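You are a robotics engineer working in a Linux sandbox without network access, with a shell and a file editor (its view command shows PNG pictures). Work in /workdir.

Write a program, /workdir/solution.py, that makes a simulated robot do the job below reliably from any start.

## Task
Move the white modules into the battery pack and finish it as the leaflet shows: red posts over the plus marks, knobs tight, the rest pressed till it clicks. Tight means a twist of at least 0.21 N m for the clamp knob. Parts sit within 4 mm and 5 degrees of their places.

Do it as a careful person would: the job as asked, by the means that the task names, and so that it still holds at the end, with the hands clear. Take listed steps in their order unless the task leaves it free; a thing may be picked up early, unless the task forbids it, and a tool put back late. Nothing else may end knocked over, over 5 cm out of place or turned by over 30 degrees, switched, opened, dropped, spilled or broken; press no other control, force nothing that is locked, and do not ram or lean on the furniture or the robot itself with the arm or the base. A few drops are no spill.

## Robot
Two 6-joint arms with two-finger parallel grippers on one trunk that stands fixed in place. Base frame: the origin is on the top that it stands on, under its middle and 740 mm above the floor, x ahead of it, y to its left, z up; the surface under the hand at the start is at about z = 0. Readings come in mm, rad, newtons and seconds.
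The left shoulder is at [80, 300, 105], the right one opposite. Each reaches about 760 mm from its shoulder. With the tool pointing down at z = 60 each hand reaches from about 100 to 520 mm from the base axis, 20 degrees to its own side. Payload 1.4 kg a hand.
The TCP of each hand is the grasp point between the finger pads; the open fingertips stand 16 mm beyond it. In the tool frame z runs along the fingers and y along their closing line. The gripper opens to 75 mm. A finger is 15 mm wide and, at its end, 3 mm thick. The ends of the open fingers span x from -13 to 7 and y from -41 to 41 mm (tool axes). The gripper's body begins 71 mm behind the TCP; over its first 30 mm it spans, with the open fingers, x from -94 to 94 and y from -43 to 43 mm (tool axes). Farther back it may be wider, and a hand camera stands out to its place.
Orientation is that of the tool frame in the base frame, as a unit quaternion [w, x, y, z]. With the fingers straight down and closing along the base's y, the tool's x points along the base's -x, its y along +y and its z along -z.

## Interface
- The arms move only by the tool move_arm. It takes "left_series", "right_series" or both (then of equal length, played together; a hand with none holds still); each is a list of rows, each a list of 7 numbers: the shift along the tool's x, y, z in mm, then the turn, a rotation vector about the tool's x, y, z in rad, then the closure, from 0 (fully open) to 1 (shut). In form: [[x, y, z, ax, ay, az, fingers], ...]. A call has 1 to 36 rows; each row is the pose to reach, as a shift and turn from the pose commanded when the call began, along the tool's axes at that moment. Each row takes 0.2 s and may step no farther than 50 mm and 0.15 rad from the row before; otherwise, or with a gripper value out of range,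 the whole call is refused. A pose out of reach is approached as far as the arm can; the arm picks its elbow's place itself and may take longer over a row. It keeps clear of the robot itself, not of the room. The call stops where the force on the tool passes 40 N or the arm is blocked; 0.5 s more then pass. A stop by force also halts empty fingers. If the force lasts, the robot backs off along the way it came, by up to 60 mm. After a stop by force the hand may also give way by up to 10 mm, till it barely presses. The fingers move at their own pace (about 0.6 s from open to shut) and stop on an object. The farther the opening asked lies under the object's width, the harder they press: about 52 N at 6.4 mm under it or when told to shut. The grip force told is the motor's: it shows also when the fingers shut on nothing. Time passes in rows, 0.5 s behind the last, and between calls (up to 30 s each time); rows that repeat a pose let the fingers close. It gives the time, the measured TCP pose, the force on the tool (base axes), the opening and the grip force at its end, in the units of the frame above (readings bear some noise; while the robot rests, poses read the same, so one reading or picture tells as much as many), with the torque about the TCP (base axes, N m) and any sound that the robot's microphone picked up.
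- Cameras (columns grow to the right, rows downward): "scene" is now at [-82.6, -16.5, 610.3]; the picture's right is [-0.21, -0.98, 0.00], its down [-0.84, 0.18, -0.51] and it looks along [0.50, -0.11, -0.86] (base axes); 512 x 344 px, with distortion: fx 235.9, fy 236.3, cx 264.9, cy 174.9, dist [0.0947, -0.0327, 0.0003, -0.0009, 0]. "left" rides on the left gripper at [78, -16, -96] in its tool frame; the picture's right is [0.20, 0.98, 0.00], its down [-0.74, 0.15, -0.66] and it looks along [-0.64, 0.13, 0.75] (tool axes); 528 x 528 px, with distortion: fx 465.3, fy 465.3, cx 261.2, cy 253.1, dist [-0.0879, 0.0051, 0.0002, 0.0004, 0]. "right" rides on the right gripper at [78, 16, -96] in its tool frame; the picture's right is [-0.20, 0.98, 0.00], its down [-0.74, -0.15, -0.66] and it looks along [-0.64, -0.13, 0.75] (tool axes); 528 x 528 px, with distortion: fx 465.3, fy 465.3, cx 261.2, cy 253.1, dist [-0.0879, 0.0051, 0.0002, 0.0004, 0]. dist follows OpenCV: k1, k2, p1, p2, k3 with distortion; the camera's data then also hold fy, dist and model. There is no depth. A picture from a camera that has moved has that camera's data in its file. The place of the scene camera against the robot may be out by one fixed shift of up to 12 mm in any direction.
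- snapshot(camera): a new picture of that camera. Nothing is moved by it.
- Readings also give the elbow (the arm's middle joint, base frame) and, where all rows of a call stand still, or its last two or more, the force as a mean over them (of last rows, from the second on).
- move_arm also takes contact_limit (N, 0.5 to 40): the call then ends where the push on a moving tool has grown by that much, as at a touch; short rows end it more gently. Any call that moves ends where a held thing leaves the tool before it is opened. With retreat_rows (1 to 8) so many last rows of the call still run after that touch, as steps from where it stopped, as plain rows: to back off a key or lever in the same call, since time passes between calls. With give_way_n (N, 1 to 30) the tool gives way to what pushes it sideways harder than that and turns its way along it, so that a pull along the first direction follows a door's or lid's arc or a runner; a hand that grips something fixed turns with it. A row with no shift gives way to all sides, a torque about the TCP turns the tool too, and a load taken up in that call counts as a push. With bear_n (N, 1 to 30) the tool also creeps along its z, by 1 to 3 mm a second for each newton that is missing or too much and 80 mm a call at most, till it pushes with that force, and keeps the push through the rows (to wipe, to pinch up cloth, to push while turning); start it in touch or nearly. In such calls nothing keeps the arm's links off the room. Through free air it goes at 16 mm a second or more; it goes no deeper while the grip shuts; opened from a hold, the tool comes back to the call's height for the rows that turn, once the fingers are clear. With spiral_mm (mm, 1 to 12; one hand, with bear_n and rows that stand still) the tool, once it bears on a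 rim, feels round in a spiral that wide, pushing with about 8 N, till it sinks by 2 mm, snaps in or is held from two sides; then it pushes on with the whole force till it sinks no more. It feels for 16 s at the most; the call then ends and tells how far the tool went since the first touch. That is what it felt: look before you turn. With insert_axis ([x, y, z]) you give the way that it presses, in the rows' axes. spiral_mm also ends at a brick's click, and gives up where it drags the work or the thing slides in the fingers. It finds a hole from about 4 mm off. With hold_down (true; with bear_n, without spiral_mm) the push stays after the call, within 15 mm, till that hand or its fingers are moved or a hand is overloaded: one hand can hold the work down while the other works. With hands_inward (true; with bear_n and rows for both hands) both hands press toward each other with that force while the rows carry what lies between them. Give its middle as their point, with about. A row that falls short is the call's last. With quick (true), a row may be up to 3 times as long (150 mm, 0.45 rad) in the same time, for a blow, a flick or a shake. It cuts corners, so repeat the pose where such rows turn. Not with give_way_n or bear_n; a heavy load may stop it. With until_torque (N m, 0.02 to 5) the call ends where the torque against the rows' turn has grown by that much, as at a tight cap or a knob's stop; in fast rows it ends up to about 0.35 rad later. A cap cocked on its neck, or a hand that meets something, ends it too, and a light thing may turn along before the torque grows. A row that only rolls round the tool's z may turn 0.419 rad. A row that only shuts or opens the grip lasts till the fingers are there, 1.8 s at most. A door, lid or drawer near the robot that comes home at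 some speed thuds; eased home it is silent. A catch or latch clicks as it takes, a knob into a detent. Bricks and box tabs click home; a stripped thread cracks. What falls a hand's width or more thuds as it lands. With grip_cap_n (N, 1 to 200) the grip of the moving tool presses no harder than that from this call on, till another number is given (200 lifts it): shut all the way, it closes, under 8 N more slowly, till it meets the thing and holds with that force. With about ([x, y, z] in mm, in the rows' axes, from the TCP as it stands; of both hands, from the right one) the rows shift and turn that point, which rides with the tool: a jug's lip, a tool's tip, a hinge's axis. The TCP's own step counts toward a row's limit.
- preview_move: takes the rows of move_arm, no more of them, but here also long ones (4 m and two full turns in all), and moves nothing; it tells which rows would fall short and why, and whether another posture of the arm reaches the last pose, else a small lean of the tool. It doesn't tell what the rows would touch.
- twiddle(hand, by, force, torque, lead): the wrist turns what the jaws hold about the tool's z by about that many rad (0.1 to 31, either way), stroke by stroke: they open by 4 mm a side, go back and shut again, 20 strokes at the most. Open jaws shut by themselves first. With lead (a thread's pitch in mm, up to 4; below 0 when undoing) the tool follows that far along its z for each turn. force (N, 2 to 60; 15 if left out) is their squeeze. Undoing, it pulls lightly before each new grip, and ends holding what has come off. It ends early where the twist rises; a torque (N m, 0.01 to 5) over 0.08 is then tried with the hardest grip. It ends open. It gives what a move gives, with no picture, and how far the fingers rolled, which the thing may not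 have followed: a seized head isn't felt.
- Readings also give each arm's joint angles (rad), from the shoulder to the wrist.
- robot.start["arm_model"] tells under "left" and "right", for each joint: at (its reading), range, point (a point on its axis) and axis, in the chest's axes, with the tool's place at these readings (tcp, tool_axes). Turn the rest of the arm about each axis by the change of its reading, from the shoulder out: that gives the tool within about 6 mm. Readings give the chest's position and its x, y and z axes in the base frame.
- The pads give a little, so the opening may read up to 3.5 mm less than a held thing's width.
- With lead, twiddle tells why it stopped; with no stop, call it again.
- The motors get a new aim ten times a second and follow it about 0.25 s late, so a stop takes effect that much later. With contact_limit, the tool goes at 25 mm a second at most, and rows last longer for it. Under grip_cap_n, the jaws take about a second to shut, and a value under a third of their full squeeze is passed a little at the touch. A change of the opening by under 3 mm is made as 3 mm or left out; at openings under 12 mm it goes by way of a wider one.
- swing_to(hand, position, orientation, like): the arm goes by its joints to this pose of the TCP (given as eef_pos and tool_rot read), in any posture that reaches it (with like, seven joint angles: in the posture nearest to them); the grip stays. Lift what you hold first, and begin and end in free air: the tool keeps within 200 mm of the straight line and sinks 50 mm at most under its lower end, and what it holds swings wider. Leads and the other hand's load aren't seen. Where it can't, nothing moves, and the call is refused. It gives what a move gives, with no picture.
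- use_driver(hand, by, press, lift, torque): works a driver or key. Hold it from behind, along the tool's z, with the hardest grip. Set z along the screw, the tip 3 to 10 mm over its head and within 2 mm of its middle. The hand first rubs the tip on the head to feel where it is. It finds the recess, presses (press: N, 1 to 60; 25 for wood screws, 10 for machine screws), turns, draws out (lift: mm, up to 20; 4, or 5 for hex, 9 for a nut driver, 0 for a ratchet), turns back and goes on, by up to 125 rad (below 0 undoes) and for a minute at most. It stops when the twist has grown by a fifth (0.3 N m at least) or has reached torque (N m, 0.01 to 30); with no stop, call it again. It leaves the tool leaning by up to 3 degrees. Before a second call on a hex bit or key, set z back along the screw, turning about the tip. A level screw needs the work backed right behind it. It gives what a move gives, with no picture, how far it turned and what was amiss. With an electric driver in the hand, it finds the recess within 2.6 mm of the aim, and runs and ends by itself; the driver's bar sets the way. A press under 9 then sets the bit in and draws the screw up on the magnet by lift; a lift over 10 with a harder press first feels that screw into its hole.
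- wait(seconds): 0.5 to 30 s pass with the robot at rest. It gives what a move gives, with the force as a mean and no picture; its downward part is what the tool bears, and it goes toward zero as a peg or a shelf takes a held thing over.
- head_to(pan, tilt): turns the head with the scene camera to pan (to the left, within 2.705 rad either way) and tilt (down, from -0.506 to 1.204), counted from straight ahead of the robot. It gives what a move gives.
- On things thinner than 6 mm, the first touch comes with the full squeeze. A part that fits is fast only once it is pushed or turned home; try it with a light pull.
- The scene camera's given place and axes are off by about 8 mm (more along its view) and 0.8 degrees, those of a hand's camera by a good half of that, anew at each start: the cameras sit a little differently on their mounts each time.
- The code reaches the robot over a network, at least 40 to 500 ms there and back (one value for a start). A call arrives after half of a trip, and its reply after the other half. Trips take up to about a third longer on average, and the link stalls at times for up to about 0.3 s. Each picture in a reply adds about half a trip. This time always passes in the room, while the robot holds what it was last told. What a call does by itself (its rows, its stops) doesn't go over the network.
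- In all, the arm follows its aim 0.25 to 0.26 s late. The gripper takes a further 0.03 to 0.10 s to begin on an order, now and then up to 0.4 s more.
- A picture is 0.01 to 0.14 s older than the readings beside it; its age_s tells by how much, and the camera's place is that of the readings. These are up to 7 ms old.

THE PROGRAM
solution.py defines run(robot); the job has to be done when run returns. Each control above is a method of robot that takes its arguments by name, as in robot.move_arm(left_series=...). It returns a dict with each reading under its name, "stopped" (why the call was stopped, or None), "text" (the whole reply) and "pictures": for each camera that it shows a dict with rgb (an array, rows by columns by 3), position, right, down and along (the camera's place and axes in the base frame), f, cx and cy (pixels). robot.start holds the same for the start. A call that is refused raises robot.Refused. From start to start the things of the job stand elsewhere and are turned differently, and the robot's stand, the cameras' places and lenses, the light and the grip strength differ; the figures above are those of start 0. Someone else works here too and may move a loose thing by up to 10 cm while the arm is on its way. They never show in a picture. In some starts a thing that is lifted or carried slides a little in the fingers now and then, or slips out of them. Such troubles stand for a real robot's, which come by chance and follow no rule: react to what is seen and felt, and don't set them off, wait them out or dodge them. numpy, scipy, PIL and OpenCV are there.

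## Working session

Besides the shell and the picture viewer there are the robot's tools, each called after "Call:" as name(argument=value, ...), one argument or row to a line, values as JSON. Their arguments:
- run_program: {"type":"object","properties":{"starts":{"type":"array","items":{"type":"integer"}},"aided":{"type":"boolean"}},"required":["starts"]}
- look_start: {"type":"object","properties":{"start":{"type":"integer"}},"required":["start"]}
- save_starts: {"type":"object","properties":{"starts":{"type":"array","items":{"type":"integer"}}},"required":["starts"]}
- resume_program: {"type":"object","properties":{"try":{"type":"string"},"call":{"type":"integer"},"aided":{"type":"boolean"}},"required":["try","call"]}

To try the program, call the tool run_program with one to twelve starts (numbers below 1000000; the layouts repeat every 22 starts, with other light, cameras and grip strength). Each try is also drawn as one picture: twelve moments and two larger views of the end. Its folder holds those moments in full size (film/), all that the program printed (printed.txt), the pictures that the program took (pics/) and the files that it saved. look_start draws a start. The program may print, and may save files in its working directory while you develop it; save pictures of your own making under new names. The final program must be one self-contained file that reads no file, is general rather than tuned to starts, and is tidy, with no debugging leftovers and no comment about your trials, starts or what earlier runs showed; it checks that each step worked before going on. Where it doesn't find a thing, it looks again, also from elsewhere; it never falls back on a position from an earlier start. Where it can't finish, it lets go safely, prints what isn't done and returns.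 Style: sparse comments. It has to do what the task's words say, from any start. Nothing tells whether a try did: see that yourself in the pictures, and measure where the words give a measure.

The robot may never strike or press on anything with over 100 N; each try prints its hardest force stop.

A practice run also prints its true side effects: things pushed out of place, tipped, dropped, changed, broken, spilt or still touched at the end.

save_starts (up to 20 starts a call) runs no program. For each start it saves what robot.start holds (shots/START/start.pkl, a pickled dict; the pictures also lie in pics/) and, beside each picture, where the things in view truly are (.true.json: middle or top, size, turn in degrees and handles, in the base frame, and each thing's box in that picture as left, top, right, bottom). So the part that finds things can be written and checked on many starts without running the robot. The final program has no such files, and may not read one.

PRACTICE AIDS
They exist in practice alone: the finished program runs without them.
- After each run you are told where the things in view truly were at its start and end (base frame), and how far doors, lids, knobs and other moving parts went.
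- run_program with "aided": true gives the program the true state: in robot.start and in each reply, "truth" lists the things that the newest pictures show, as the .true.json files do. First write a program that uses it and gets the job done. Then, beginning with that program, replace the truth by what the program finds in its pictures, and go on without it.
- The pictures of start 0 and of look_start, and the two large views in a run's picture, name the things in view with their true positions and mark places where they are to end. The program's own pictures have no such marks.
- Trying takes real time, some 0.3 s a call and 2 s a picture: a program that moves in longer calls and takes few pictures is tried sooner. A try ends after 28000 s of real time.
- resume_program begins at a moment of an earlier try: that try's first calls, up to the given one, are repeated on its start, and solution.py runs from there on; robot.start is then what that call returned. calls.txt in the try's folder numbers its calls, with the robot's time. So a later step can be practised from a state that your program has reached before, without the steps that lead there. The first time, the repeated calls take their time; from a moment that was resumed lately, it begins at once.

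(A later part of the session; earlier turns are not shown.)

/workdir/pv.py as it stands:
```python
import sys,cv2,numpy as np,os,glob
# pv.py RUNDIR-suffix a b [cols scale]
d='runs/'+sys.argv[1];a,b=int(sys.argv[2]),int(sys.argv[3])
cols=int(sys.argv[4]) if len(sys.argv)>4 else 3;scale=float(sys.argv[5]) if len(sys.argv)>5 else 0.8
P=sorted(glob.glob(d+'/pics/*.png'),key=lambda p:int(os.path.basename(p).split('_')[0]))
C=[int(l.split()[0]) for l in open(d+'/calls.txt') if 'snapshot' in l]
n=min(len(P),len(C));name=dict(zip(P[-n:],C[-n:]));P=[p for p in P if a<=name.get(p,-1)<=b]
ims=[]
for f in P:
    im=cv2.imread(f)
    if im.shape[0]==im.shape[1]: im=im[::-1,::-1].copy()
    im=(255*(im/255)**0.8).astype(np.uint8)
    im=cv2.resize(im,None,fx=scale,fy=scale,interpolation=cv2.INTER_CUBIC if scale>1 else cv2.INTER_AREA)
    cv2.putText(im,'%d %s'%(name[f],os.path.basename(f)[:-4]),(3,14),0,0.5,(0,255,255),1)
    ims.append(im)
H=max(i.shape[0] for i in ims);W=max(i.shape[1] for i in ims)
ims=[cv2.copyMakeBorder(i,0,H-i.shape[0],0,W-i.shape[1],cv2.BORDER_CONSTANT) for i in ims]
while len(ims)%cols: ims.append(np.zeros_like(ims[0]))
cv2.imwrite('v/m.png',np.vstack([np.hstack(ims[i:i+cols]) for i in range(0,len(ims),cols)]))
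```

View /workdir/v/m.png

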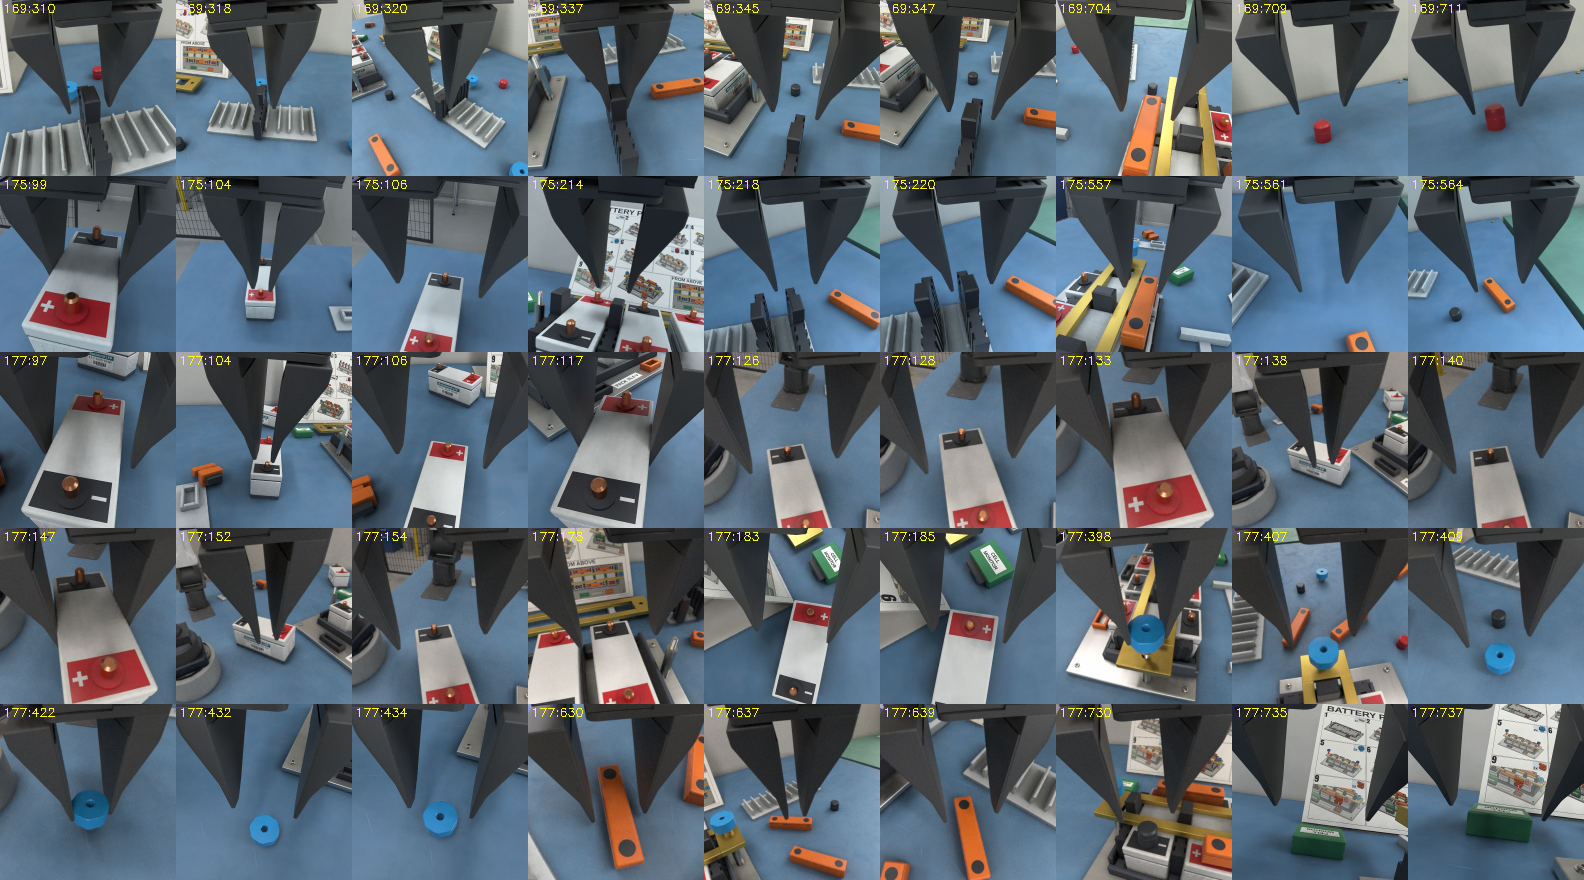

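```bash
cd /workdir && cmp solution.py final_v59.py && echo same
```

```text
same
```

Call:
run_program(
  starts=[181,182,183,184,185,186,187,188,189,190,191,192],
)

```text
start 181: the program ran to its end; ended at 1813 s after 787 calls; force stops 0; side effects: none; picture: runs/061_start181/film.png
truly, at the start (base frame, mm): pack chassis middle [245.0, 0.0, 42.0], turned -79.0 degrees; pack module middle [279.0, 252.0, 36.0], turned -94.0 degrees; pack module middle [267.0, 356.0, 36.0], turned -71.0 degrees; pack module middle [479.0, 304.0, 36.0], turned -102.0 degrees; pack module middle [411.0, 406.0, 36.0], turned 94.0 degrees; cooling spacer middle [457.0, -170.0, 47.0], turned -95.0 degrees; cooling spacer middle [453.0, -214.0, 47.0], turned -95.0 degrees; cooling spacer middle [450.0, -258.0, 47.0], turned -95.0 degrees; cooling spacer middle [446.0, -302.0, 47.0], turned -95.0 degrees; cooling spacer middle [443.0, -346.0, 47.0], turned -95.0 degrees; clamp frame middle [438.0, 63.0, 18.0], turned -93.0 degrees; clamp knob middle [298.0, -434.0, 15.0], turned -175.0 degrees; clamp knob middle [434.0, -434.0, 15.0], turned -9.0 degrees; busbar link middle [329.0, -353.0, 9.0], turned -78.0 degrees; busbar link middle [175.0, -301.0, 9.0], turned -118.0 degrees; terminal cap middle [262.0, -224.0, 11.0], turned -121.0 degrees
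truly, at the end (base frame, mm): pack chassis middle [245.0, 1.0, 42.0], turned -79.0 degrees; pack module middle [250.0, 103.0, 46.0], turned -79.0 degrees; pack module middle [287.0, -92.0, 46.0], turned 101.0 degrees; pack module middle [275.0, -27.0, 46.0], turned -79.0 degrees; pack module middle [263.0, 37.0, 46.0], turned 101.0 degrees; cooling spacer middle [256.0, 69.0, 51.0], turned -79.0 degrees; cooling spacer middle [268.0, 4.0, 51.0], turned -79.0 degrees; cooling spacer middle [280.0, -60.0, 51.0], turned -79.0 degrees; cooling spacer middle [292.0, -124.0, 51.0], turned -79.0 degrees; cooling spacer middle [243.0, 135.0, 51.0], turned -79.0 degrees; clamp frame middle [270.0, 4.0, 72.0], turned -79.0 degrees; clamp knob middle [298.0, -152.0, 91.0], turned 105.0 degrees; clamp knob middle [239.0, 162.0, 91.0], turned -145.0 degrees; busbar link middle [226.0, -3.0, 80.0], turned 100.0 degrees; busbar link middle [298.0, 78.0, 80.0], turned -78.0 degrees; busbar link middle [323.0, -52.0, 80.0], turned 101.0 degrees
Mishap: the fingers do not get round the cell monitor
The pack is finished.

start 182: the program ran to its end; ended at 2210 s after 828 calls; force stops 0; side effects: none; picture: runs/061_start182/film.png
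truly, at the start (base frame, mm): pack chassis middle [258.0, 122.0, 42.0], turned 93.0 degrees; pack module middle [368.0, 396.0, 36.0], turned -77.0 degrees; pack module middle [208.0, 422.0, 36.0], turned -67.0 degrees; pack module middle [539.0, 421.0, 36.0], turned -112.0 degrees; pack module middle [352.0, 717.0, 36.0], turned 122.0 degrees; cooling spacer middle [440.0, -77.0, 47.0], turned -89.0 degrees; cooling spacer middle [441.0, -121.0, 47.0], turned -89.0 degrees; cooling spacer middle [441.0, -165.0, 47.0], turned -89.0 degrees; cooling spacer middle [442.0, -209.0, 47.0], turned -89.0 degrees; cooling spacer middle [443.0, -253.0, 47.0], turned -89.0 degrees; clamp frame middle [464.0, 134.0, 18.0], turned -89.0 degrees; clamp knob middle [333.0, -242.0, 15.0], turned -45.0 degrees; clamp knob middle [288.0, -168.0, 15.0], turned -64.0 degrees; busbar link middle [123.0, -149.0, 9.0], turned -138.0 degrees; busbar link middle [531.0, -344.0, 9.0], turned 71.0 degrees; busbar link middle [533.0, -63.0, 9.0], turned 88.0 degrees
truly, at the end (base frame, mm): pack chassis middle [258.0, 123.0, 42.0], turned 93.0 degrees; pack module middle [237.0, 88.0, 46.0], turned -87.0 degrees; pack module middle [230.0, 220.0, 46.0], turned -87.0 degrees; pack module middle [233.0, 154.0, 46.0], turned 93.0 degrees; pack module middle [240.0, 23.0, 46.0], turned 93.0 degrees; cooling spacer middle [227.0, 252.0, 51.0], turned -86.0 degrees; cooling spacer middle [238.0, 57.0, 51.0], turned -87.0 degrees; cooling spacer middle [242.0, -11.0, 51.0], turned -87.0 degrees; cooling spacer middle [234.0, 122.0, 51.0], turned -86.0 degrees; cooling spacer middle [230.0, 186.0, 51.0], turned 93.0 degrees; clamp frame middle [235.0, 123.0, 72.0], turned -87.0 degrees;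 clamp knob middle [243.0, -39.0, 91.0], turned -158.0 degrees; clamp knob middle [226.0, 281.0, 91.0], turned 133.0 degrees; busbar link middle [195.0, 53.0, 80.0], turned -88.0 degrees; busbar link middle [277.0, 124.0, 80.0], turned 93.0 degrees; busbar link middle [188.0, 185.0, 80.0], turned 93.0 degrees
Mishap: the plug stand is not where it was
The pack is finished.

start 183: the program ran to its end; ended at 656 s after 276 calls; force stops 0; side effects: pk spacer1 is still touched; picture: runs/061_start183/film.png
truly, at the start (base frame, mm): pack chassis middle [272.0, 122.0, 42.0], turned 89.0 degrees; pack module middle [199.0, 427.0, 36.0], turned -109.0 degrees; pack module middle [306.0, 401.0, 36.0], turned 3.0 degrees; pack module middle [437.0, 379.0, 36.0], turned -87.0 degrees; pack module middle [541.0, 487.0, 36.0], turned -91.0 degrees; cooling spacer middle [485.0, -73.0, 47.0], turned -95.0 degrees; cooling spacer middle [482.0, -117.0, 47.0], turned -95.0 degrees; cooling spacer middle [478.0, -161.0, 47.0], turned -95.0 degrees; cooling spacer middle [474.0, -205.0, 47.0], turned -95.0 degrees; cooling spacer middle [470.0, -249.0, 47.0], turned -95.0 degrees; clamp frame middle [476.0, 151.0, 18.0], turned -85.0 degrees; clamp knob middle [91.0, -100.0, 15.0], turned -37.0 degrees; clamp knob middle [321.0, -372.0, 15.0], turned -159.0 degrees; busbar link middle [261.0, -104.0, 9.0], turned -23.0 degrees; busbar link middle [259.0, -229.0, 9.0], turned -33.0 degrees; busbar link middle [357.0, -160.0, 9.0], turned -104.0 degrees
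truly, at the end (base frame, mm): pack chassis middle [272.0, 122.0, 42.0], turned 89.0 degrees; pack module middle [246.0, 23.0, 46.0], turned 89.0 degrees; pack module middle [248.0, 155.0, 46.0], turned 89.0 degrees; pack module middle [247.0, 90.0, 46.0], turned -91.0 degrees; pack module middle [250.0, 221.0, 46.0], turned -91.0 degrees; cooling spacer middle [485.0, -73.0, 47.0], turned -95.0 degrees; cooling spacer middle [140.0, -624.0, 331.0], turned -167.0 degrees; cooling spacer middle [478.0, -161.0, 47.0], turned -95.0 degrees; cooling spacer middle [246.0, -10.0, 51.0], turned -91.0 degrees; cooling spacer middle [470.0, -249.0, 47.0], turned -95.0 degrees; clamp frame middle [476.0, 151.0, 18.0], turned -85.0 degrees; clamp knob middle [91.0, -100.0, 15.0], turned -37.0 degrees; clamp knob middle [321.0, -372.0, 15.0], turned -159.0 degrees; busbar link middle [261.0, -104.0, 9.0], turned -23.0 degrees; busbar link middle [259.0, -229.0, 9.0], turned -33.0 degrees; busbar link middle [357.0, -160.0, 9.0], turned -104.0 degrees
Mishap: the module is not where it was
Mishap: the module is not where it was
Mishap: the left arm falls short
Mishap: the left arm falls short
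Mishap: the left arm falls short
Mishap: the left arm falls short
Mishap: the left arm falls short
Mishap: the left arm falls short
Mishap: the left arm falls short
Mishap: the left arm falls short
Mishap: the left arm falls short
Mishap: the left arm falls short
Mishap: the left arm falls short
Mishap: the left arm falls short
Mishap: the left arm falls short
Mishap: the left arm falls short
Mishap: the left arm falls short
Mishap: the left arm falls short
Mishap: the left arm falls short
Mishap: the left arm falls short
Mishap: the left arm falls short
Mishap: no free way for the left arm
Not done: cooling spacer, cooling spacer, cooling spacer, clamp frame, clamp knob, clamp knob, busbar link, busbar link, busbar link, red cap, black cap, cell monitor, service plug

start 184: the program ran to its end; ended at 1978 s after 690 calls; force stops 0; side effects: none; picture: runs/061_start184/film.png
truly, at the start (base frame, mm): pack chassis middle [277.0, -45.0, 42.0], turned -91.0 degrees; pack module middle [256.0, 189.0, 36.0], turned -87.0 degrees; pack module middle [188.0, 292.0, 36.0], turned -96.0 degrees; pack module middle [407.0, 219.0, 36.0], turned -81.0 degrees; pack module middle [540.0, 329.0, 36.0], turned 151.0 degrees; cooling spacer middle [490.0, -306.0, 47.0], turned -111.0 degrees; cooling spacer middle [474.0, -347.0, 47.0], turned -111.0 degrees; cooling spacer middle [458.0, -388.0, 47.0], turned -111.0 degrees; cooling spacer middle [441.0, -429.0, 47.0], turned -111.0 degrees; cooling spacer middle [425.0, -470.0, 47.0], turned -111.0 degrees; clamp frame middle [445.0, -27.0, 18.0], turned -89.0 degrees; clamp knob middle [110.0, -430.0, 15.0], turned 113.0 degrees; clamp knob middle [246.0, -374.0, 15.0], turned -18.0 degrees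; busbar link middle [182.0, -289.0, 9.0], turned -179.0 degrees; busbar link middle [232.0, -527.0, 9.0], turned 177.0 degrees; busbar link middle [255.0, -296.0, 9.0], turned -92.0 degrees
truly, at the end (base frame, mm): pack chassis middle [277.0, -45.0, 42.0], turned -91.0 degrees; pack module middle [300.0, -78.0, 46.0], turned -91.0 degrees; pack module middle [299.0, -144.0, 46.0], turned 89.0 degrees; pack module middle [303.0, 54.0, 46.0], turned -91.0 degrees; pack module middle [302.0, -13.0, 46.0], turned 89.0 degrees; cooling spacer middle [298.0, -178.0, 51.0], turned -91.0 degrees; cooling spacer middle [301.0, -46.0, 51.0], turned -91.0 degrees; cooling spacer middle [304.0, 87.0, 51.0], turned -91.0 degrees; cooling spacer middle [302.0, 19.0, 51.0], turned -91.0 degrees; cooling spacer middle [299.0, -111.0, 51.0], turned -91.0 degrees; clamp frame middle [302.0, -46.0, 72.0], turned -91.0 degrees; clamp knob middle [304.0, 115.0, 91.0], turned -143.0 degrees; clamp knob middle [297.0, -205.0, 91.0], turned -129.0 degrees; busbar link middle [345.0, 20.0, 80.0], turned -90.0 degrees; busbar link middle [258.0, -44.0, 80.0], turned -92.0 degrees; busbar link middle [342.0, -112.0, 80.0], turned -91.0 degrees
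Mishap: the clamp knob is not where it was
Mishap: no black cap was found within reach
Mishap: no black cap was found within reach
Mishap: no black cap was found within reach
Mishap: no black cap was found within reach
Not done: black cap, cell monitor, service plug

start 185: the program ran to its end; ended at 1849 s after 808 calls; force stops 0; side effects: none; picture: runs/061_start185/film.png
truly, at the start (base frame, mm): pack chassis middle [339.0, 79.0, 42.0], turned -91.0 degrees; pack module middle [221.0, 360.0, 36.0], turned -87.0 degrees; pack module middle [207.0, 456.0, 36.0], turned -92.0 degrees; pack module middle [495.0, 361.0, 36.0], turned -99.0 degrees; pack module middle [368.0, 448.0, 36.0], turned -77.0 degrees; cooling spacer middle [467.0, -149.0, 47.0], turned -89.0 degrees; cooling spacer middle [468.0, -193.0, 47.0], turned -89.0 degrees; cooling spacer middle [469.0, -237.0, 47.0], turned -89.0 degrees; cooling spacer middle [469.0, -281.0, 47.0], turned -89.0 degrees; cooling spacer middle [470.0, -325.0, 47.0], turned -89.0 degrees; clamp frame middle [509.0, 109.0, 18.0], turned -90.0 degrees; clamp knob middle [250.0, -267.0, 15.0], turned 83.0 degrees; clamp knob middle [155.0, -13.0, 15.0], turned 39.0 degrees; busbar link middle [326.0, -282.0, 9.0], turned 44.0 degrees; busbar link middle [449.0, -405.0, 9.0], turned 27.0 degrees; busbar link middle [181.0, -190.0, 9.0], turned 20.0 degrees
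truly, at the end (base frame, mm): pack chassis middle [339.0, 79.0, 42.0], turned -91.0 degrees; pack module middle [361.0, -20.0, 46.0], turned 89.0 degrees; pack module middle [365.0, 178.0, 46.0], turned -91.0 degrees; pack module middle [362.0, 46.0, 46.0], turned -91.0 degrees; pack module middle [365.0, 111.0, 46.0], turned 89.0 degrees; cooling spacer middle [364.0, 144.0, 51.0], turned 88.0 degrees; cooling spacer middle [366.0, 211.0, 51.0], turned 88.0 degrees; cooling spacer middle [361.0, -53.0, 51.0], turned -90.0 degrees; cooling spacer middle [362.0, 14.0, 51.0], turned -91.0 degrees; cooling spacer middle [363.0, 79.0, 51.0], turned -92.0 degrees; clamp frame middle [362.0, 78.0, 72.0], turned -91.0 degrees; clamp knob middle [360.0, -81.0, 91.0], turned -148.0 degrees; clamp knob middle [366.0, 239.0, 91.0], turned 56.0 degrees; busbar link middle [320.0, 80.0, 80.0], turned 88.0 degrees; busbar link middle [405.0, 12.0, 80.0], turned 88.0 degrees; busbar link middle [408.0, 144.0, 80.0], turned 89.0 degrees
Mishap: the busbar link is not where it was
The pack is finished.

start 186: the program ran to its end; ended at 2007 s after 785 calls; force stops 0; side effects: none; picture: runs/061_start186/film.png
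truly, at the start (base frame, mm): pack chassis middle [280.0, 16.0, 42.0], turned 109.0 degrees; pack module middle [283.0, 264.0, 36.0], turned -84.0 degrees; pack module middle [278.0, 353.0, 36.0], turned -97.0 degrees; pack module middle [431.0, 257.0, 36.0], turned -94.0 degrees; pack module middle [432.0, 340.0, 36.0], turned -93.0 degrees; cooling spacer middle [454.0, -217.0, 47.0], turned -84.0 degrees; cooling spacer middle [459.0, -261.0, 47.0], turned -84.0 degrees; cooling spacer middle [464.0, -304.0, 47.0], turned -84.0 degrees; cooling spacer middle [469.0, -348.0, 47.0], turned -84.0 degrees; cooling spacer middle [473.0, -392.0, 47.0], turned -84.0 degrees; clamp frame middle [492.0, 11.0, 18.0], turned -87.0 degrees; clamp knob middle [106.0, -433.0, 15.0], turned -137.0 degrees; busbar link middle [44.0, -161.0, 9.0], turned -22.0 degrees; busbar link middle [313.0, -328.0, 9.0], turned 96.0 degrees; terminal cap middle [242.0, -543.0, 11.0], turned -51.0 degrees; cell monitor middle [411.0, 420.0, 11.0], turned 2.0 degrees
truly, at the end (base frame, mm): pack chassis middle [280.0, 16.0, 42.0], turned 109.0 degrees; pack module middle [227.0, 103.0, 46.0], turned -71.0 degrees; pack module middle [247.0, 41.0, 46.0], turned 109.0 degrees; pack module middle [269.0, -22.0, 46.0], turned -71.0 degrees; pack module middle [290.0, -84.0, 46.0], turned 109.0 degrees; cooling spacer middle [216.0, 135.0, 51.0], turned -71.0 degrees; cooling spacer middle [279.0, -53.0, 51.0], turned -71.0 degrees; cooling spacer middle [258.0, 8.0, 51.0], turned -71.0 degrees; cooling spacer middle [300.0, -116.0, 51.0], turned -71.0 degrees; cooling spacer middle [237.0, 72.0, 51.0], turned -71.0 degrees; clamp frame middle [259.0, 8.0, 72.0], turned -72.0 degrees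; clamp knob middle [309.0, -143.0, 91.0], turned -46.0 degrees; clamp knob middle [207.0, 160.0, 91.0], turned -147.0 degrees; busbar link middle [238.0, -67.0, 80.0], turned -71.0 degrees; busbar link middle [196.0, 58.0, 80.0], turned 108.0 degrees; busbar link middle [298.0, 23.0, 80.0], turned -71.0 degrees
Mishap: the fingers do not get round the busbar link
Mishap: the fingers do not get round the busbar link
Mishap: no free way for the right arm
Mishap: the fingers do not get round the busbar link
The pack is finished.

start 187: the program ran to its end; ended at 1787 s after 779 calls; force stops 0; side effects: none; picture: runs/061_start187/film.png
truly, at the start (base frame, mm): pack chassis middle [331.0, 147.0, 42.0], turned -92.0 degrees; pack module middle [173.0, 340.0, 36.0], turned -8.0 degrees; pack module middle [391.0, 443.0, 36.0], turned 123.0 degrees; pack module middle [510.0, 430.0, 36.0], turned 4.0 degrees; pack module middle [653.0, 496.0, 36.0], turned 64.0 degrees; cooling spacer middle [433.0, -137.0, 47.0], turned -126.0 degrees; cooling spacer middle [407.0, -173.0, 47.0], turned -126.0 degrees; cooling spacer middle [381.0, -208.0, 47.0], turned -126.0 degrees; cooling spacer middle [355.0, -244.0, 47.0], turned -126.0 degrees; cooling spacer middle [329.0, -279.0, 47.0], turned -126.0 degrees; clamp frame middle [504.0, 150.0, 18.0], turned -86.0 degrees; clamp knob middle [221.0, -122.0, 15.0], turned -87.0 degrees; clamp knob middle [662.0, -171.0, 15.0], turned -4.0 degrees; busbar link middle [123.0, -15.0, 9.0], turned -32.0 degrees; busbar link middle [142.0, 171.0, 9.0], turned -130.0 degrees; busbar link middle [189.0, -321.0, 9.0], turned -149.0 degrees
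truly, at the end (base frame, mm): pack chassis middle [331.0, 147.0, 42.0], turned -92.0 degrees; pack module middle [359.0, 245.0, 46.0], turned -92.0 degrees; pack module middle [357.0, 180.0, 46.0], turned 88.0 degrees; pack module middle [354.0, 113.0, 46.0], turned -92.0 degrees; pack module middle [351.0, 47.0, 46.0], turned 88.0 degrees; cooling spacer middle [361.0, 277.0, 51.0], turned -93.0 degrees; cooling spacer middle [352.0, 80.0, 51.0], turned -92.0 degrees; cooling spacer middle [350.0, 14.0, 51.0], turned -92.0 degrees; cooling spacer middle [356.0, 146.0, 51.0], turned -92.0 degrees; cooling spacer middle [358.0, 213.0, 51.0], turned -92.0 degrees; clamp frame middle [353.0, 146.0, 72.0], turned -92.0 degrees; clamp knob middle [361.0, 306.0, 91.0], turned 34.0 degrees; clamp knob middle [349.0, -14.0, 91.0], turned 23.0 degrees; busbar link middle [312.0, 148.0, 80.0], turned -92.0 degrees; busbar link middle [400.0, 210.0, 80.0], turned 88.0 degrees; busbar link middle [395.0, 79.0, 80.0], turned -93.0 degrees
Mishap: the red cap is not where it was
The pack is finished.

start 188: the program ran to its end; ended at 1734 s after 758 calls; force stops 0; side effects: none; picture: runs/061_start188/film.png
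truly, at the start (base frame, mm): pack chassis middle [332.0, -266.0, 42.0], turned -88.0 degrees; pack module middle [286.0, 42.0, 36.0], turned -135.0 degrees; pack module middle [437.0, -9.0, 36.0], turned -96.0 degrees; pack module middle [331.0, 280.0, 36.0], turned -66.0 degrees; pack module middle [64.0, -125.0, 36.0], turned 2.0 degrees; cooling spacer middle [435.0, -496.0, 47.0], turned -97.0 degrees; cooling spacer middle [430.0, -540.0, 47.0], turned -97.0 degrees; cooling spacer middle [425.0, -583.0, 47.0], turned -97.0 degrees; cooling spacer middle [420.0, -627.0, 47.0], turned -97.0 degrees; cooling spacer middle [415.0, -671.0, 47.0], turned -97.0 degrees; clamp frame middle [500.0, -240.0, 18.0], turned -89.0 degrees; clamp knob middle [255.0, -617.0, 15.0], turned -14.0 degrees; clamp knob middle [193.0, -394.0, 15.0], turned 27.0 degrees; busbar link middle [276.0, -673.0, 9.0], turned 174.0 degrees; busbar link middle [281.0, -523.0, 9.0], turned 33.0 degrees; busbar link middle [74.0, -598.0, 9.0], turned -86.0 degrees
truly, at the end (base frame, mm): pack chassis middle [332.0, -266.0, 42.0], turned -88.0 degrees; pack module middle [355.0, -232.0, 46.0], turned 92.0 degrees; pack module middle [352.0, -166.0, 46.0], turned -88.0 degrees; pack module middle [360.0, -364.0, 46.0], turned 92.0 degrees; pack module middle [358.0, -298.0, 46.0], turned -88.0 degrees; cooling spacer middle [356.0, -264.0, 51.0], turned -88.0 degrees; cooling spacer middle [358.0, -331.0, 51.0], turned -88.0 degrees; cooling spacer middle [362.0, -396.0, 51.0], turned -87.0 degrees; cooling spacer middle [354.0, -199.0, 51.0], turned -87.0 degrees; cooling spacer middle [350.0, -132.0, 51.0], turned -87.0 degrees; clamp frame middle [356.0, -265.0, 72.0], turned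 -88.0 degrees; clamp knob middle [349.0, -105.0, 91.0], turned 119.0 degrees; clamp knob middle [363.0, -425.0, 91.0], turned -87.0 degrees; busbar link middle [401.0, -329.0, 80.0], turned -88.0 degrees; busbar link middle [396.0, -197.0, 80.0], turned 92.0 degrees; busbar link middle [313.0, -267.0, 80.0], turned 93.0 degrees
Mishap: stopped in row 7 (right hand): the held thing left the tool
Mishap: the module is not where it was
The pack is finished.

start 189: the program ran to its end; ended at 2212 s after 837 calls; force stops 0; side effects: none; picture: runs/061_start189/film.png
truly, at the start (base frame, mm): pack chassis middle [321.0, 150.0, 42.0], turned -90.0 degrees; pack module middle [143.0, 411.0, 36.0], turned 12.0 degrees; pack module middle [272.0, 696.0, 36.0], turned -77.0 degrees; pack module middle [361.0, 396.0, 36.0], turned -87.0 degrees; pack module middle [503.0, 450.0, 36.0], turned -82.0 degrees; cooling spacer middle [429.0, -102.0, 47.0], turned -119.0 degrees; cooling spacer middle [408.0, -141.0, 47.0], turned -119.0 degrees; cooling spacer middle [387.0, -179.0, 47.0], turned -119.0 degrees; cooling spacer middle [365.0, -218.0, 47.0], turned -119.0 degrees; cooling spacer middle [344.0, -257.0, 47.0], turned -119.0 degrees; clamp frame middle [479.0, 145.0, 18.0], turned -88.0 degrees; clamp knob middle [583.0, -140.0, 15.0], turned -64.0 degrees; clamp knob middle [255.0, -93.0, 15.0], turned -79.0 degrees; busbar link middle [333.0, -390.0, 9.0], turned -122.0 degrees; busbar link middle [112.0, -72.0, 9.0], turned -9.0 degrees; busbar link middle [120.0, 153.0, 9.0], turned -19.0 degrees
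truly, at the end (base frame, mm): pack chassis middle [321.0, 150.0, 42.0], turned -90.0 degrees; pack module middle [345.0, 183.0, 46.0], turned 90.0 degrees; pack module middle [344.0, 118.0, 46.0], turned -90.0 degrees; pack module middle [345.0, 249.0, 46.0], turned -90.0 degrees; pack module middle [344.0, 51.0, 46.0], turned 90.0 degrees; cooling spacer middle [345.0, 150.0, 51.0], turned -90.0 degrees; cooling spacer middle [346.0, 18.0, 51.0], turned -89.0 degrees; cooling spacer middle [345.0, 281.0, 51.0], turned -91.0 degrees; cooling spacer middle [345.0, 216.0, 51.0], turned 89.0 degrees; cooling spacer middle [344.0, 85.0, 51.0], turned -89.0 degrees; clamp frame middle [344.0, 150.0, 72.0], turned -90.0 degrees; clamp knob middle [345.0, -10.0, 91.0], turned -11.0 degrees; clamp knob middle [345.0, 310.0, 91.0], turned 11.0 degrees; busbar link middle [388.0, 84.0, 80.0], turned -90.0 degrees; busbar link middle [388.0, 216.0, 80.0], turned 90.0 degrees; busbar link middle [302.0, 150.0, 80.0], turned -90.0 degrees
Mishap: the fingers do not get round the busbar link
The pack is finished.

start 190: the program ran to its end; ended at 1808 s after 772 calls; force stops 0; side effects: none; picture: runs/061_start190/film.png
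truly, at the start (base frame, mm): pack chassis middle [334.0, 279.0, 42.0], turned -88.0 degrees; pack module middle [154.0, 597.0, 36.0], turned -27.0 degrees; pack module middle [295.0, 586.0, 36.0], turned 81.0 degrees; pack module middle [429.0, 506.0, 36.0], turned -87.0 degrees; pack module middle [639.0, 540.0, 36.0], turned -1.0 degrees; cooling spacer middle [395.0, -2.0, 47.0], turned -90.0 degrees; cooling spacer middle [395.0, -46.0, 47.0], turned -90.0 degrees; cooling spacer middle [395.0, -90.0, 47.0], turned -90.0 degrees; cooling spacer middle [396.0, -134.0, 47.0], turned -90.0 degrees; cooling spacer middle [396.0, -178.0, 47.0], turned -90.0 degrees; clamp frame middle [498.0, 269.0, 18.0], turned -85.0 degrees; clamp knob middle [222.0, -172.0, 15.0], turned 58.0 degrees; clamp knob middle [383.0, -279.0, 15.0], turned 75.0 degrees; busbar link middle [290.0, -46.0, 9.0], turned -121.0 degrees; busbar link middle [72.0, 83.0, 9.0], turned -109.0 degrees; busbar link middle [162.0, -58.0, 9.0], turned 69.0 degrees
truly, at the end (base frame, mm): pack chassis middle [334.0, 279.0, 42.0], turned -88.0 degrees; pack module middle [355.0, 378.0, 46.0], turned -88.0 degrees; pack module middle [363.0, 181.0, 46.0], turned 92.0 degrees; pack module middle [360.0, 247.0, 46.0], turned -88.0 degrees; pack module middle [358.0, 312.0, 46.0], turned 92.0 degrees; cooling spacer middle [360.0, 213.0, 51.0], turned -88.0 degrees; cooling spacer middle [353.0, 411.0, 51.0], turned -88.0 degrees; cooling spacer middle [357.0, 345.0, 51.0], turned -89.0 degrees; cooling spacer middle [363.0, 147.0, 51.0], turned -89.0 degrees; cooling spacer middle [358.0, 279.0, 51.0], turned -89.0 degrees; clamp frame middle [359.0, 279.0, 72.0], turned -88.0 degrees; clamp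 knob middle [352.0, 440.0, 91.0], turned 129.0 degrees; clamp knob middle [364.0, 120.0, 91.0], turned -30.0 degrees; busbar link middle [315.0, 278.0, 80.0], turned -89.0 degrees; busbar link middle [404.0, 215.0, 80.0], turned -87.0 degrees; busbar link middle [399.0, 347.0, 80.0], turned 92.0 degrees
The pack is finished.

start 191: the program ran to its end; ended at 1935 s after 848 calls; force stops 0; side effects: none; picture: runs/061_start191/film.png
truly, at the start (base frame, mm): pack chassis middle [295.0, 252.0, 42.0], turned -95.0 degrees; pack module middle [217.0, 576.0, 36.0], turned 92.0 degrees; pack module middle [330.0, 768.0, 36.0], turned 99.0 degrees; pack module middle [254.0, 490.0, 36.0], turned -104.0 degrees; pack module middle [370.0, 600.0, 36.0], turned 96.0 degrees; cooling spacer middle [438.0, -23.0, 47.0], turned -83.0 degrees; cooling spacer middle [443.0, -67.0, 47.0], turned -83.0 degrees; cooling spacer middle [448.0, -110.0, 47.0], turned -83.0 degrees; cooling spacer middle [453.0, -154.0, 47.0], turned -83.0 degrees; cooling spacer middle [459.0, -198.0, 47.0], turned -83.0 degrees; clamp frame middle [513.0, 251.0, 18.0], turned -91.0 degrees; clamp knob middle [418.0, -286.0, 15.0], turned -98.0 degrees; clamp knob middle [537.0, -83.0, 15.0], turned -69.0 degrees; busbar link middle [277.0, -116.0, 9.0], turned -91.0 degrees; busbar link middle [111.0, -127.0, 9.0], turned -152.0 degrees; busbar link middle [109.0, -33.0, 9.0], turned 95.0 degrees
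truly, at the end (base frame, mm): pack chassis middle [295.0, 252.0, 42.0], turned -95.0 degrees; pack module middle [310.0, 151.0, 46.0], turned 85.0 degrees; pack module middle [315.0, 217.0, 46.0], turned -95.0 degrees; pack module middle [328.0, 349.0, 46.0], turned -96.0 degrees; pack module middle [321.0, 282.0, 46.0], turned 85.0 degrees; cooling spacer middle [330.0, 381.0, 51.0], turned -96.0 degrees; cooling spacer middle [312.0, 183.0, 51.0], turned -96.0 degrees; cooling spacer middle [306.0, 118.0, 51.0], turned 84.0 degrees; cooling spacer middle [319.0, 249.0, 51.0], turned -96.0 degrees; cooling spacer middle [325.0, 315.0, 51.0], turned -96.0 degrees; clamp frame middle [319.0, 250.0, 72.0], turned -95.0 degrees; clamp knob middle [334.0, 409.0, 91.0], turned 44.0 degrees; clamp knob middle [304.0, 91.0, 91.0], turned -133.0 degrees; busbar link middle [368.0, 312.0, 80.0], turned 84.0 degrees; busbar link middle [276.0, 254.0, 80.0], turned 84.0 degrees; busbar link middle [355.0, 180.0, 80.0], turned -94.0 degrees
The pack is finished.

start 192: the program ran to its end; ended at 2230 s after 897 calls; force stops 0; side effects: none; picture: runs/061_start192/film.png
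truly, at the start (base frame, mm): pack chassis middle [329.0, 146.0, 42.0], turned -89.0 degrees; pack module middle [223.0, 446.0, 36.0], turned 88.0 degrees; pack module middle [610.0, 609.0, 36.0], turned -158.0 degrees; pack module middle [467.0, 399.0, 36.0], turned -89.0 degrees; pack module middle [471.0, 500.0, 36.0], turned -87.0 degrees; cooling spacer middle [445.0, -76.0, 47.0], turned -98.0 degrees; cooling spacer middle [439.0, -120.0, 47.0], turned -98.0 degrees; cooling spacer middle [432.0, -164.0, 47.0], turned -98.0 degrees; cooling spacer middle [426.0, -207.0, 47.0], turned -98.0 degrees; cooling spacer middle [420.0, -251.0, 47.0], turned -98.0 degrees; clamp frame middle [509.0, 146.0, 18.0], turned -90.0 degrees; clamp knob middle [272.0, -193.0, 15.0], turned -120.0 degrees; clamp knob middle [495.0, -388.0, 15.0], turned 14.0 degrees; busbar link middle [303.0, -99.0, 9.0], turned -113.0 degrees; busbar link middle [262.0, -387.0, 9.0], turned -177.0 degrees; busbar link middle [104.0, 40.0, 9.0], turned 154.0 degrees
truly, at the end (base frame, mm): pack chassis middle [329.0, 146.0, 42.0], turned -89.0 degrees; pack module middle [351.0, 179.0, 46.0], turned 91.0 degrees; pack module middle [354.0, 47.0, 46.0], turned 91.0 degrees; pack module middle [353.0, 113.0, 46.0], turned -89.0 degrees; pack module middle [350.0, 245.0, 46.0], turned -89.0 degrees; cooling spacer middle [350.0, 277.0, 51.0], turned -89.0 degrees; cooling spacer middle [354.0, 81.0, 51.0], turned -88.0 degrees; cooling spacer middle [355.0, 14.0, 51.0], turned -89.0 degrees; cooling spacer middle [351.0, 212.0, 51.0], turned -89.0 degrees; cooling spacer middle [352.0, 146.0, 51.0], turned 91.0 degrees; clamp frame middle [351.0, 146.0, 72.0], turned -89.0 degrees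; clamp knob middle [350.0, 306.0, 91.0], turned -132.0 degrees; clamp knob middle [356.0, -14.0, 91.0], turned -141.0 degrees; busbar link middle [397.0, 81.0, 80.0], turned -89.0 degrees; busbar link middle [394.0, 213.0, 80.0], turned -89.0 degrees; busbar link middle [310.0, 145.0, 80.0], turned 91.0 degrees
Mishap: stopped in row 4 (left hand): the held thing left the tool
Mishap: the module is not where it was
Mishap: the red cap is not where it was
The pack is finished.
```

```bash
cd /workdir && sed -n '195,280p' runs/061_start183/calls.txt | awk '{printf "%s:%s(%s) ", $1,$4,$2}'; echo; python pv.py 061_start183 150 280 5 0.5
```

```text
195:move_arm(491.0) 196:snapshot(491.2) 197:snapshot(492.3) 198:move_arm(495.0) 199:move_arm(497.1) 200:move_arm(499.0) 201:snapshot(499.2) 202:snapshot(500.3) 203:move_arm(503.0) 204:move_arm(505.1) 205:move_arm(507.0) 206:snapshot(507.2) 207:snapshot(508.5) 208:move_arm(511.2) 209:move_arm(513.3) 210:move_arm(516.8) 211:move_arm(519.7) 212:snapshot(519.8) 213:snapshot(520.9) 214:move_arm(523.5) 215:move_arm(525.6) 216:move_arm(527.5) 217:snapshot(527.7) 218:snapshot(528.8) 219:move_arm(531.4) 220:move_arm(533.3) 221:move_arm(535.4) 222:move_arm(538.9) 223:move_arm(542.0) 224:snapshot(542.2) 225:snapshot(543.7) 226:move_arm(546.4) 227:move_arm(548.3) 228:move_arm(550.4) 229:move_arm(553.9) 230:move_arm(555.4) 231:move_arm(556.6) 232:swing_to(557.5) 233:move_arm(559.2) 234:move_arm(563.9) 235:move_arm(566.1) 236:swing_to(567.0) 237:move_arm(569.6) 238:swing_to(570.5) 239:move_arm(573.2) 240:swing_to(574.2) 241:move_arm(575.3) 242:swing_to(576.2) 243:move_arm(577.3) 244:swing_to(578.2) 245:move_arm(579.3) 246:swing_to(580.2) 247:move_arm(581.3) 248:swing_to(582.2) 249:move_arm(583.3) 250:swing_to(584.2) 251:move_arm(585.3) 252:swing_to(586.2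) 253:move_arm(587.3) 254:swing_to(588.2) 255:move_arm(589.4) 256:swing_to(590.3) 257:move_arm(592.6) 258:swing_to(593.5) 259:move_arm(594.7) 260:swing_to(595.6) 261:move_arm(598.9) 262:swing_to(599.8) 263:move_arm(602.9) 264:swing_to(603.8) 265:move_arm(609.2) 266:swing_to(610.1) 267:move_arm(617.7) 268:swing_to(618.6) 269:move_arm(624.9) 270:swing_to(625.8) 271:move_arm(637.8) 272:swing_to(638.7) 273:move_arm(646.4) 274:swing_to(647.3) 275:move_arm(654.5) 276:head_to(656.0) 
```

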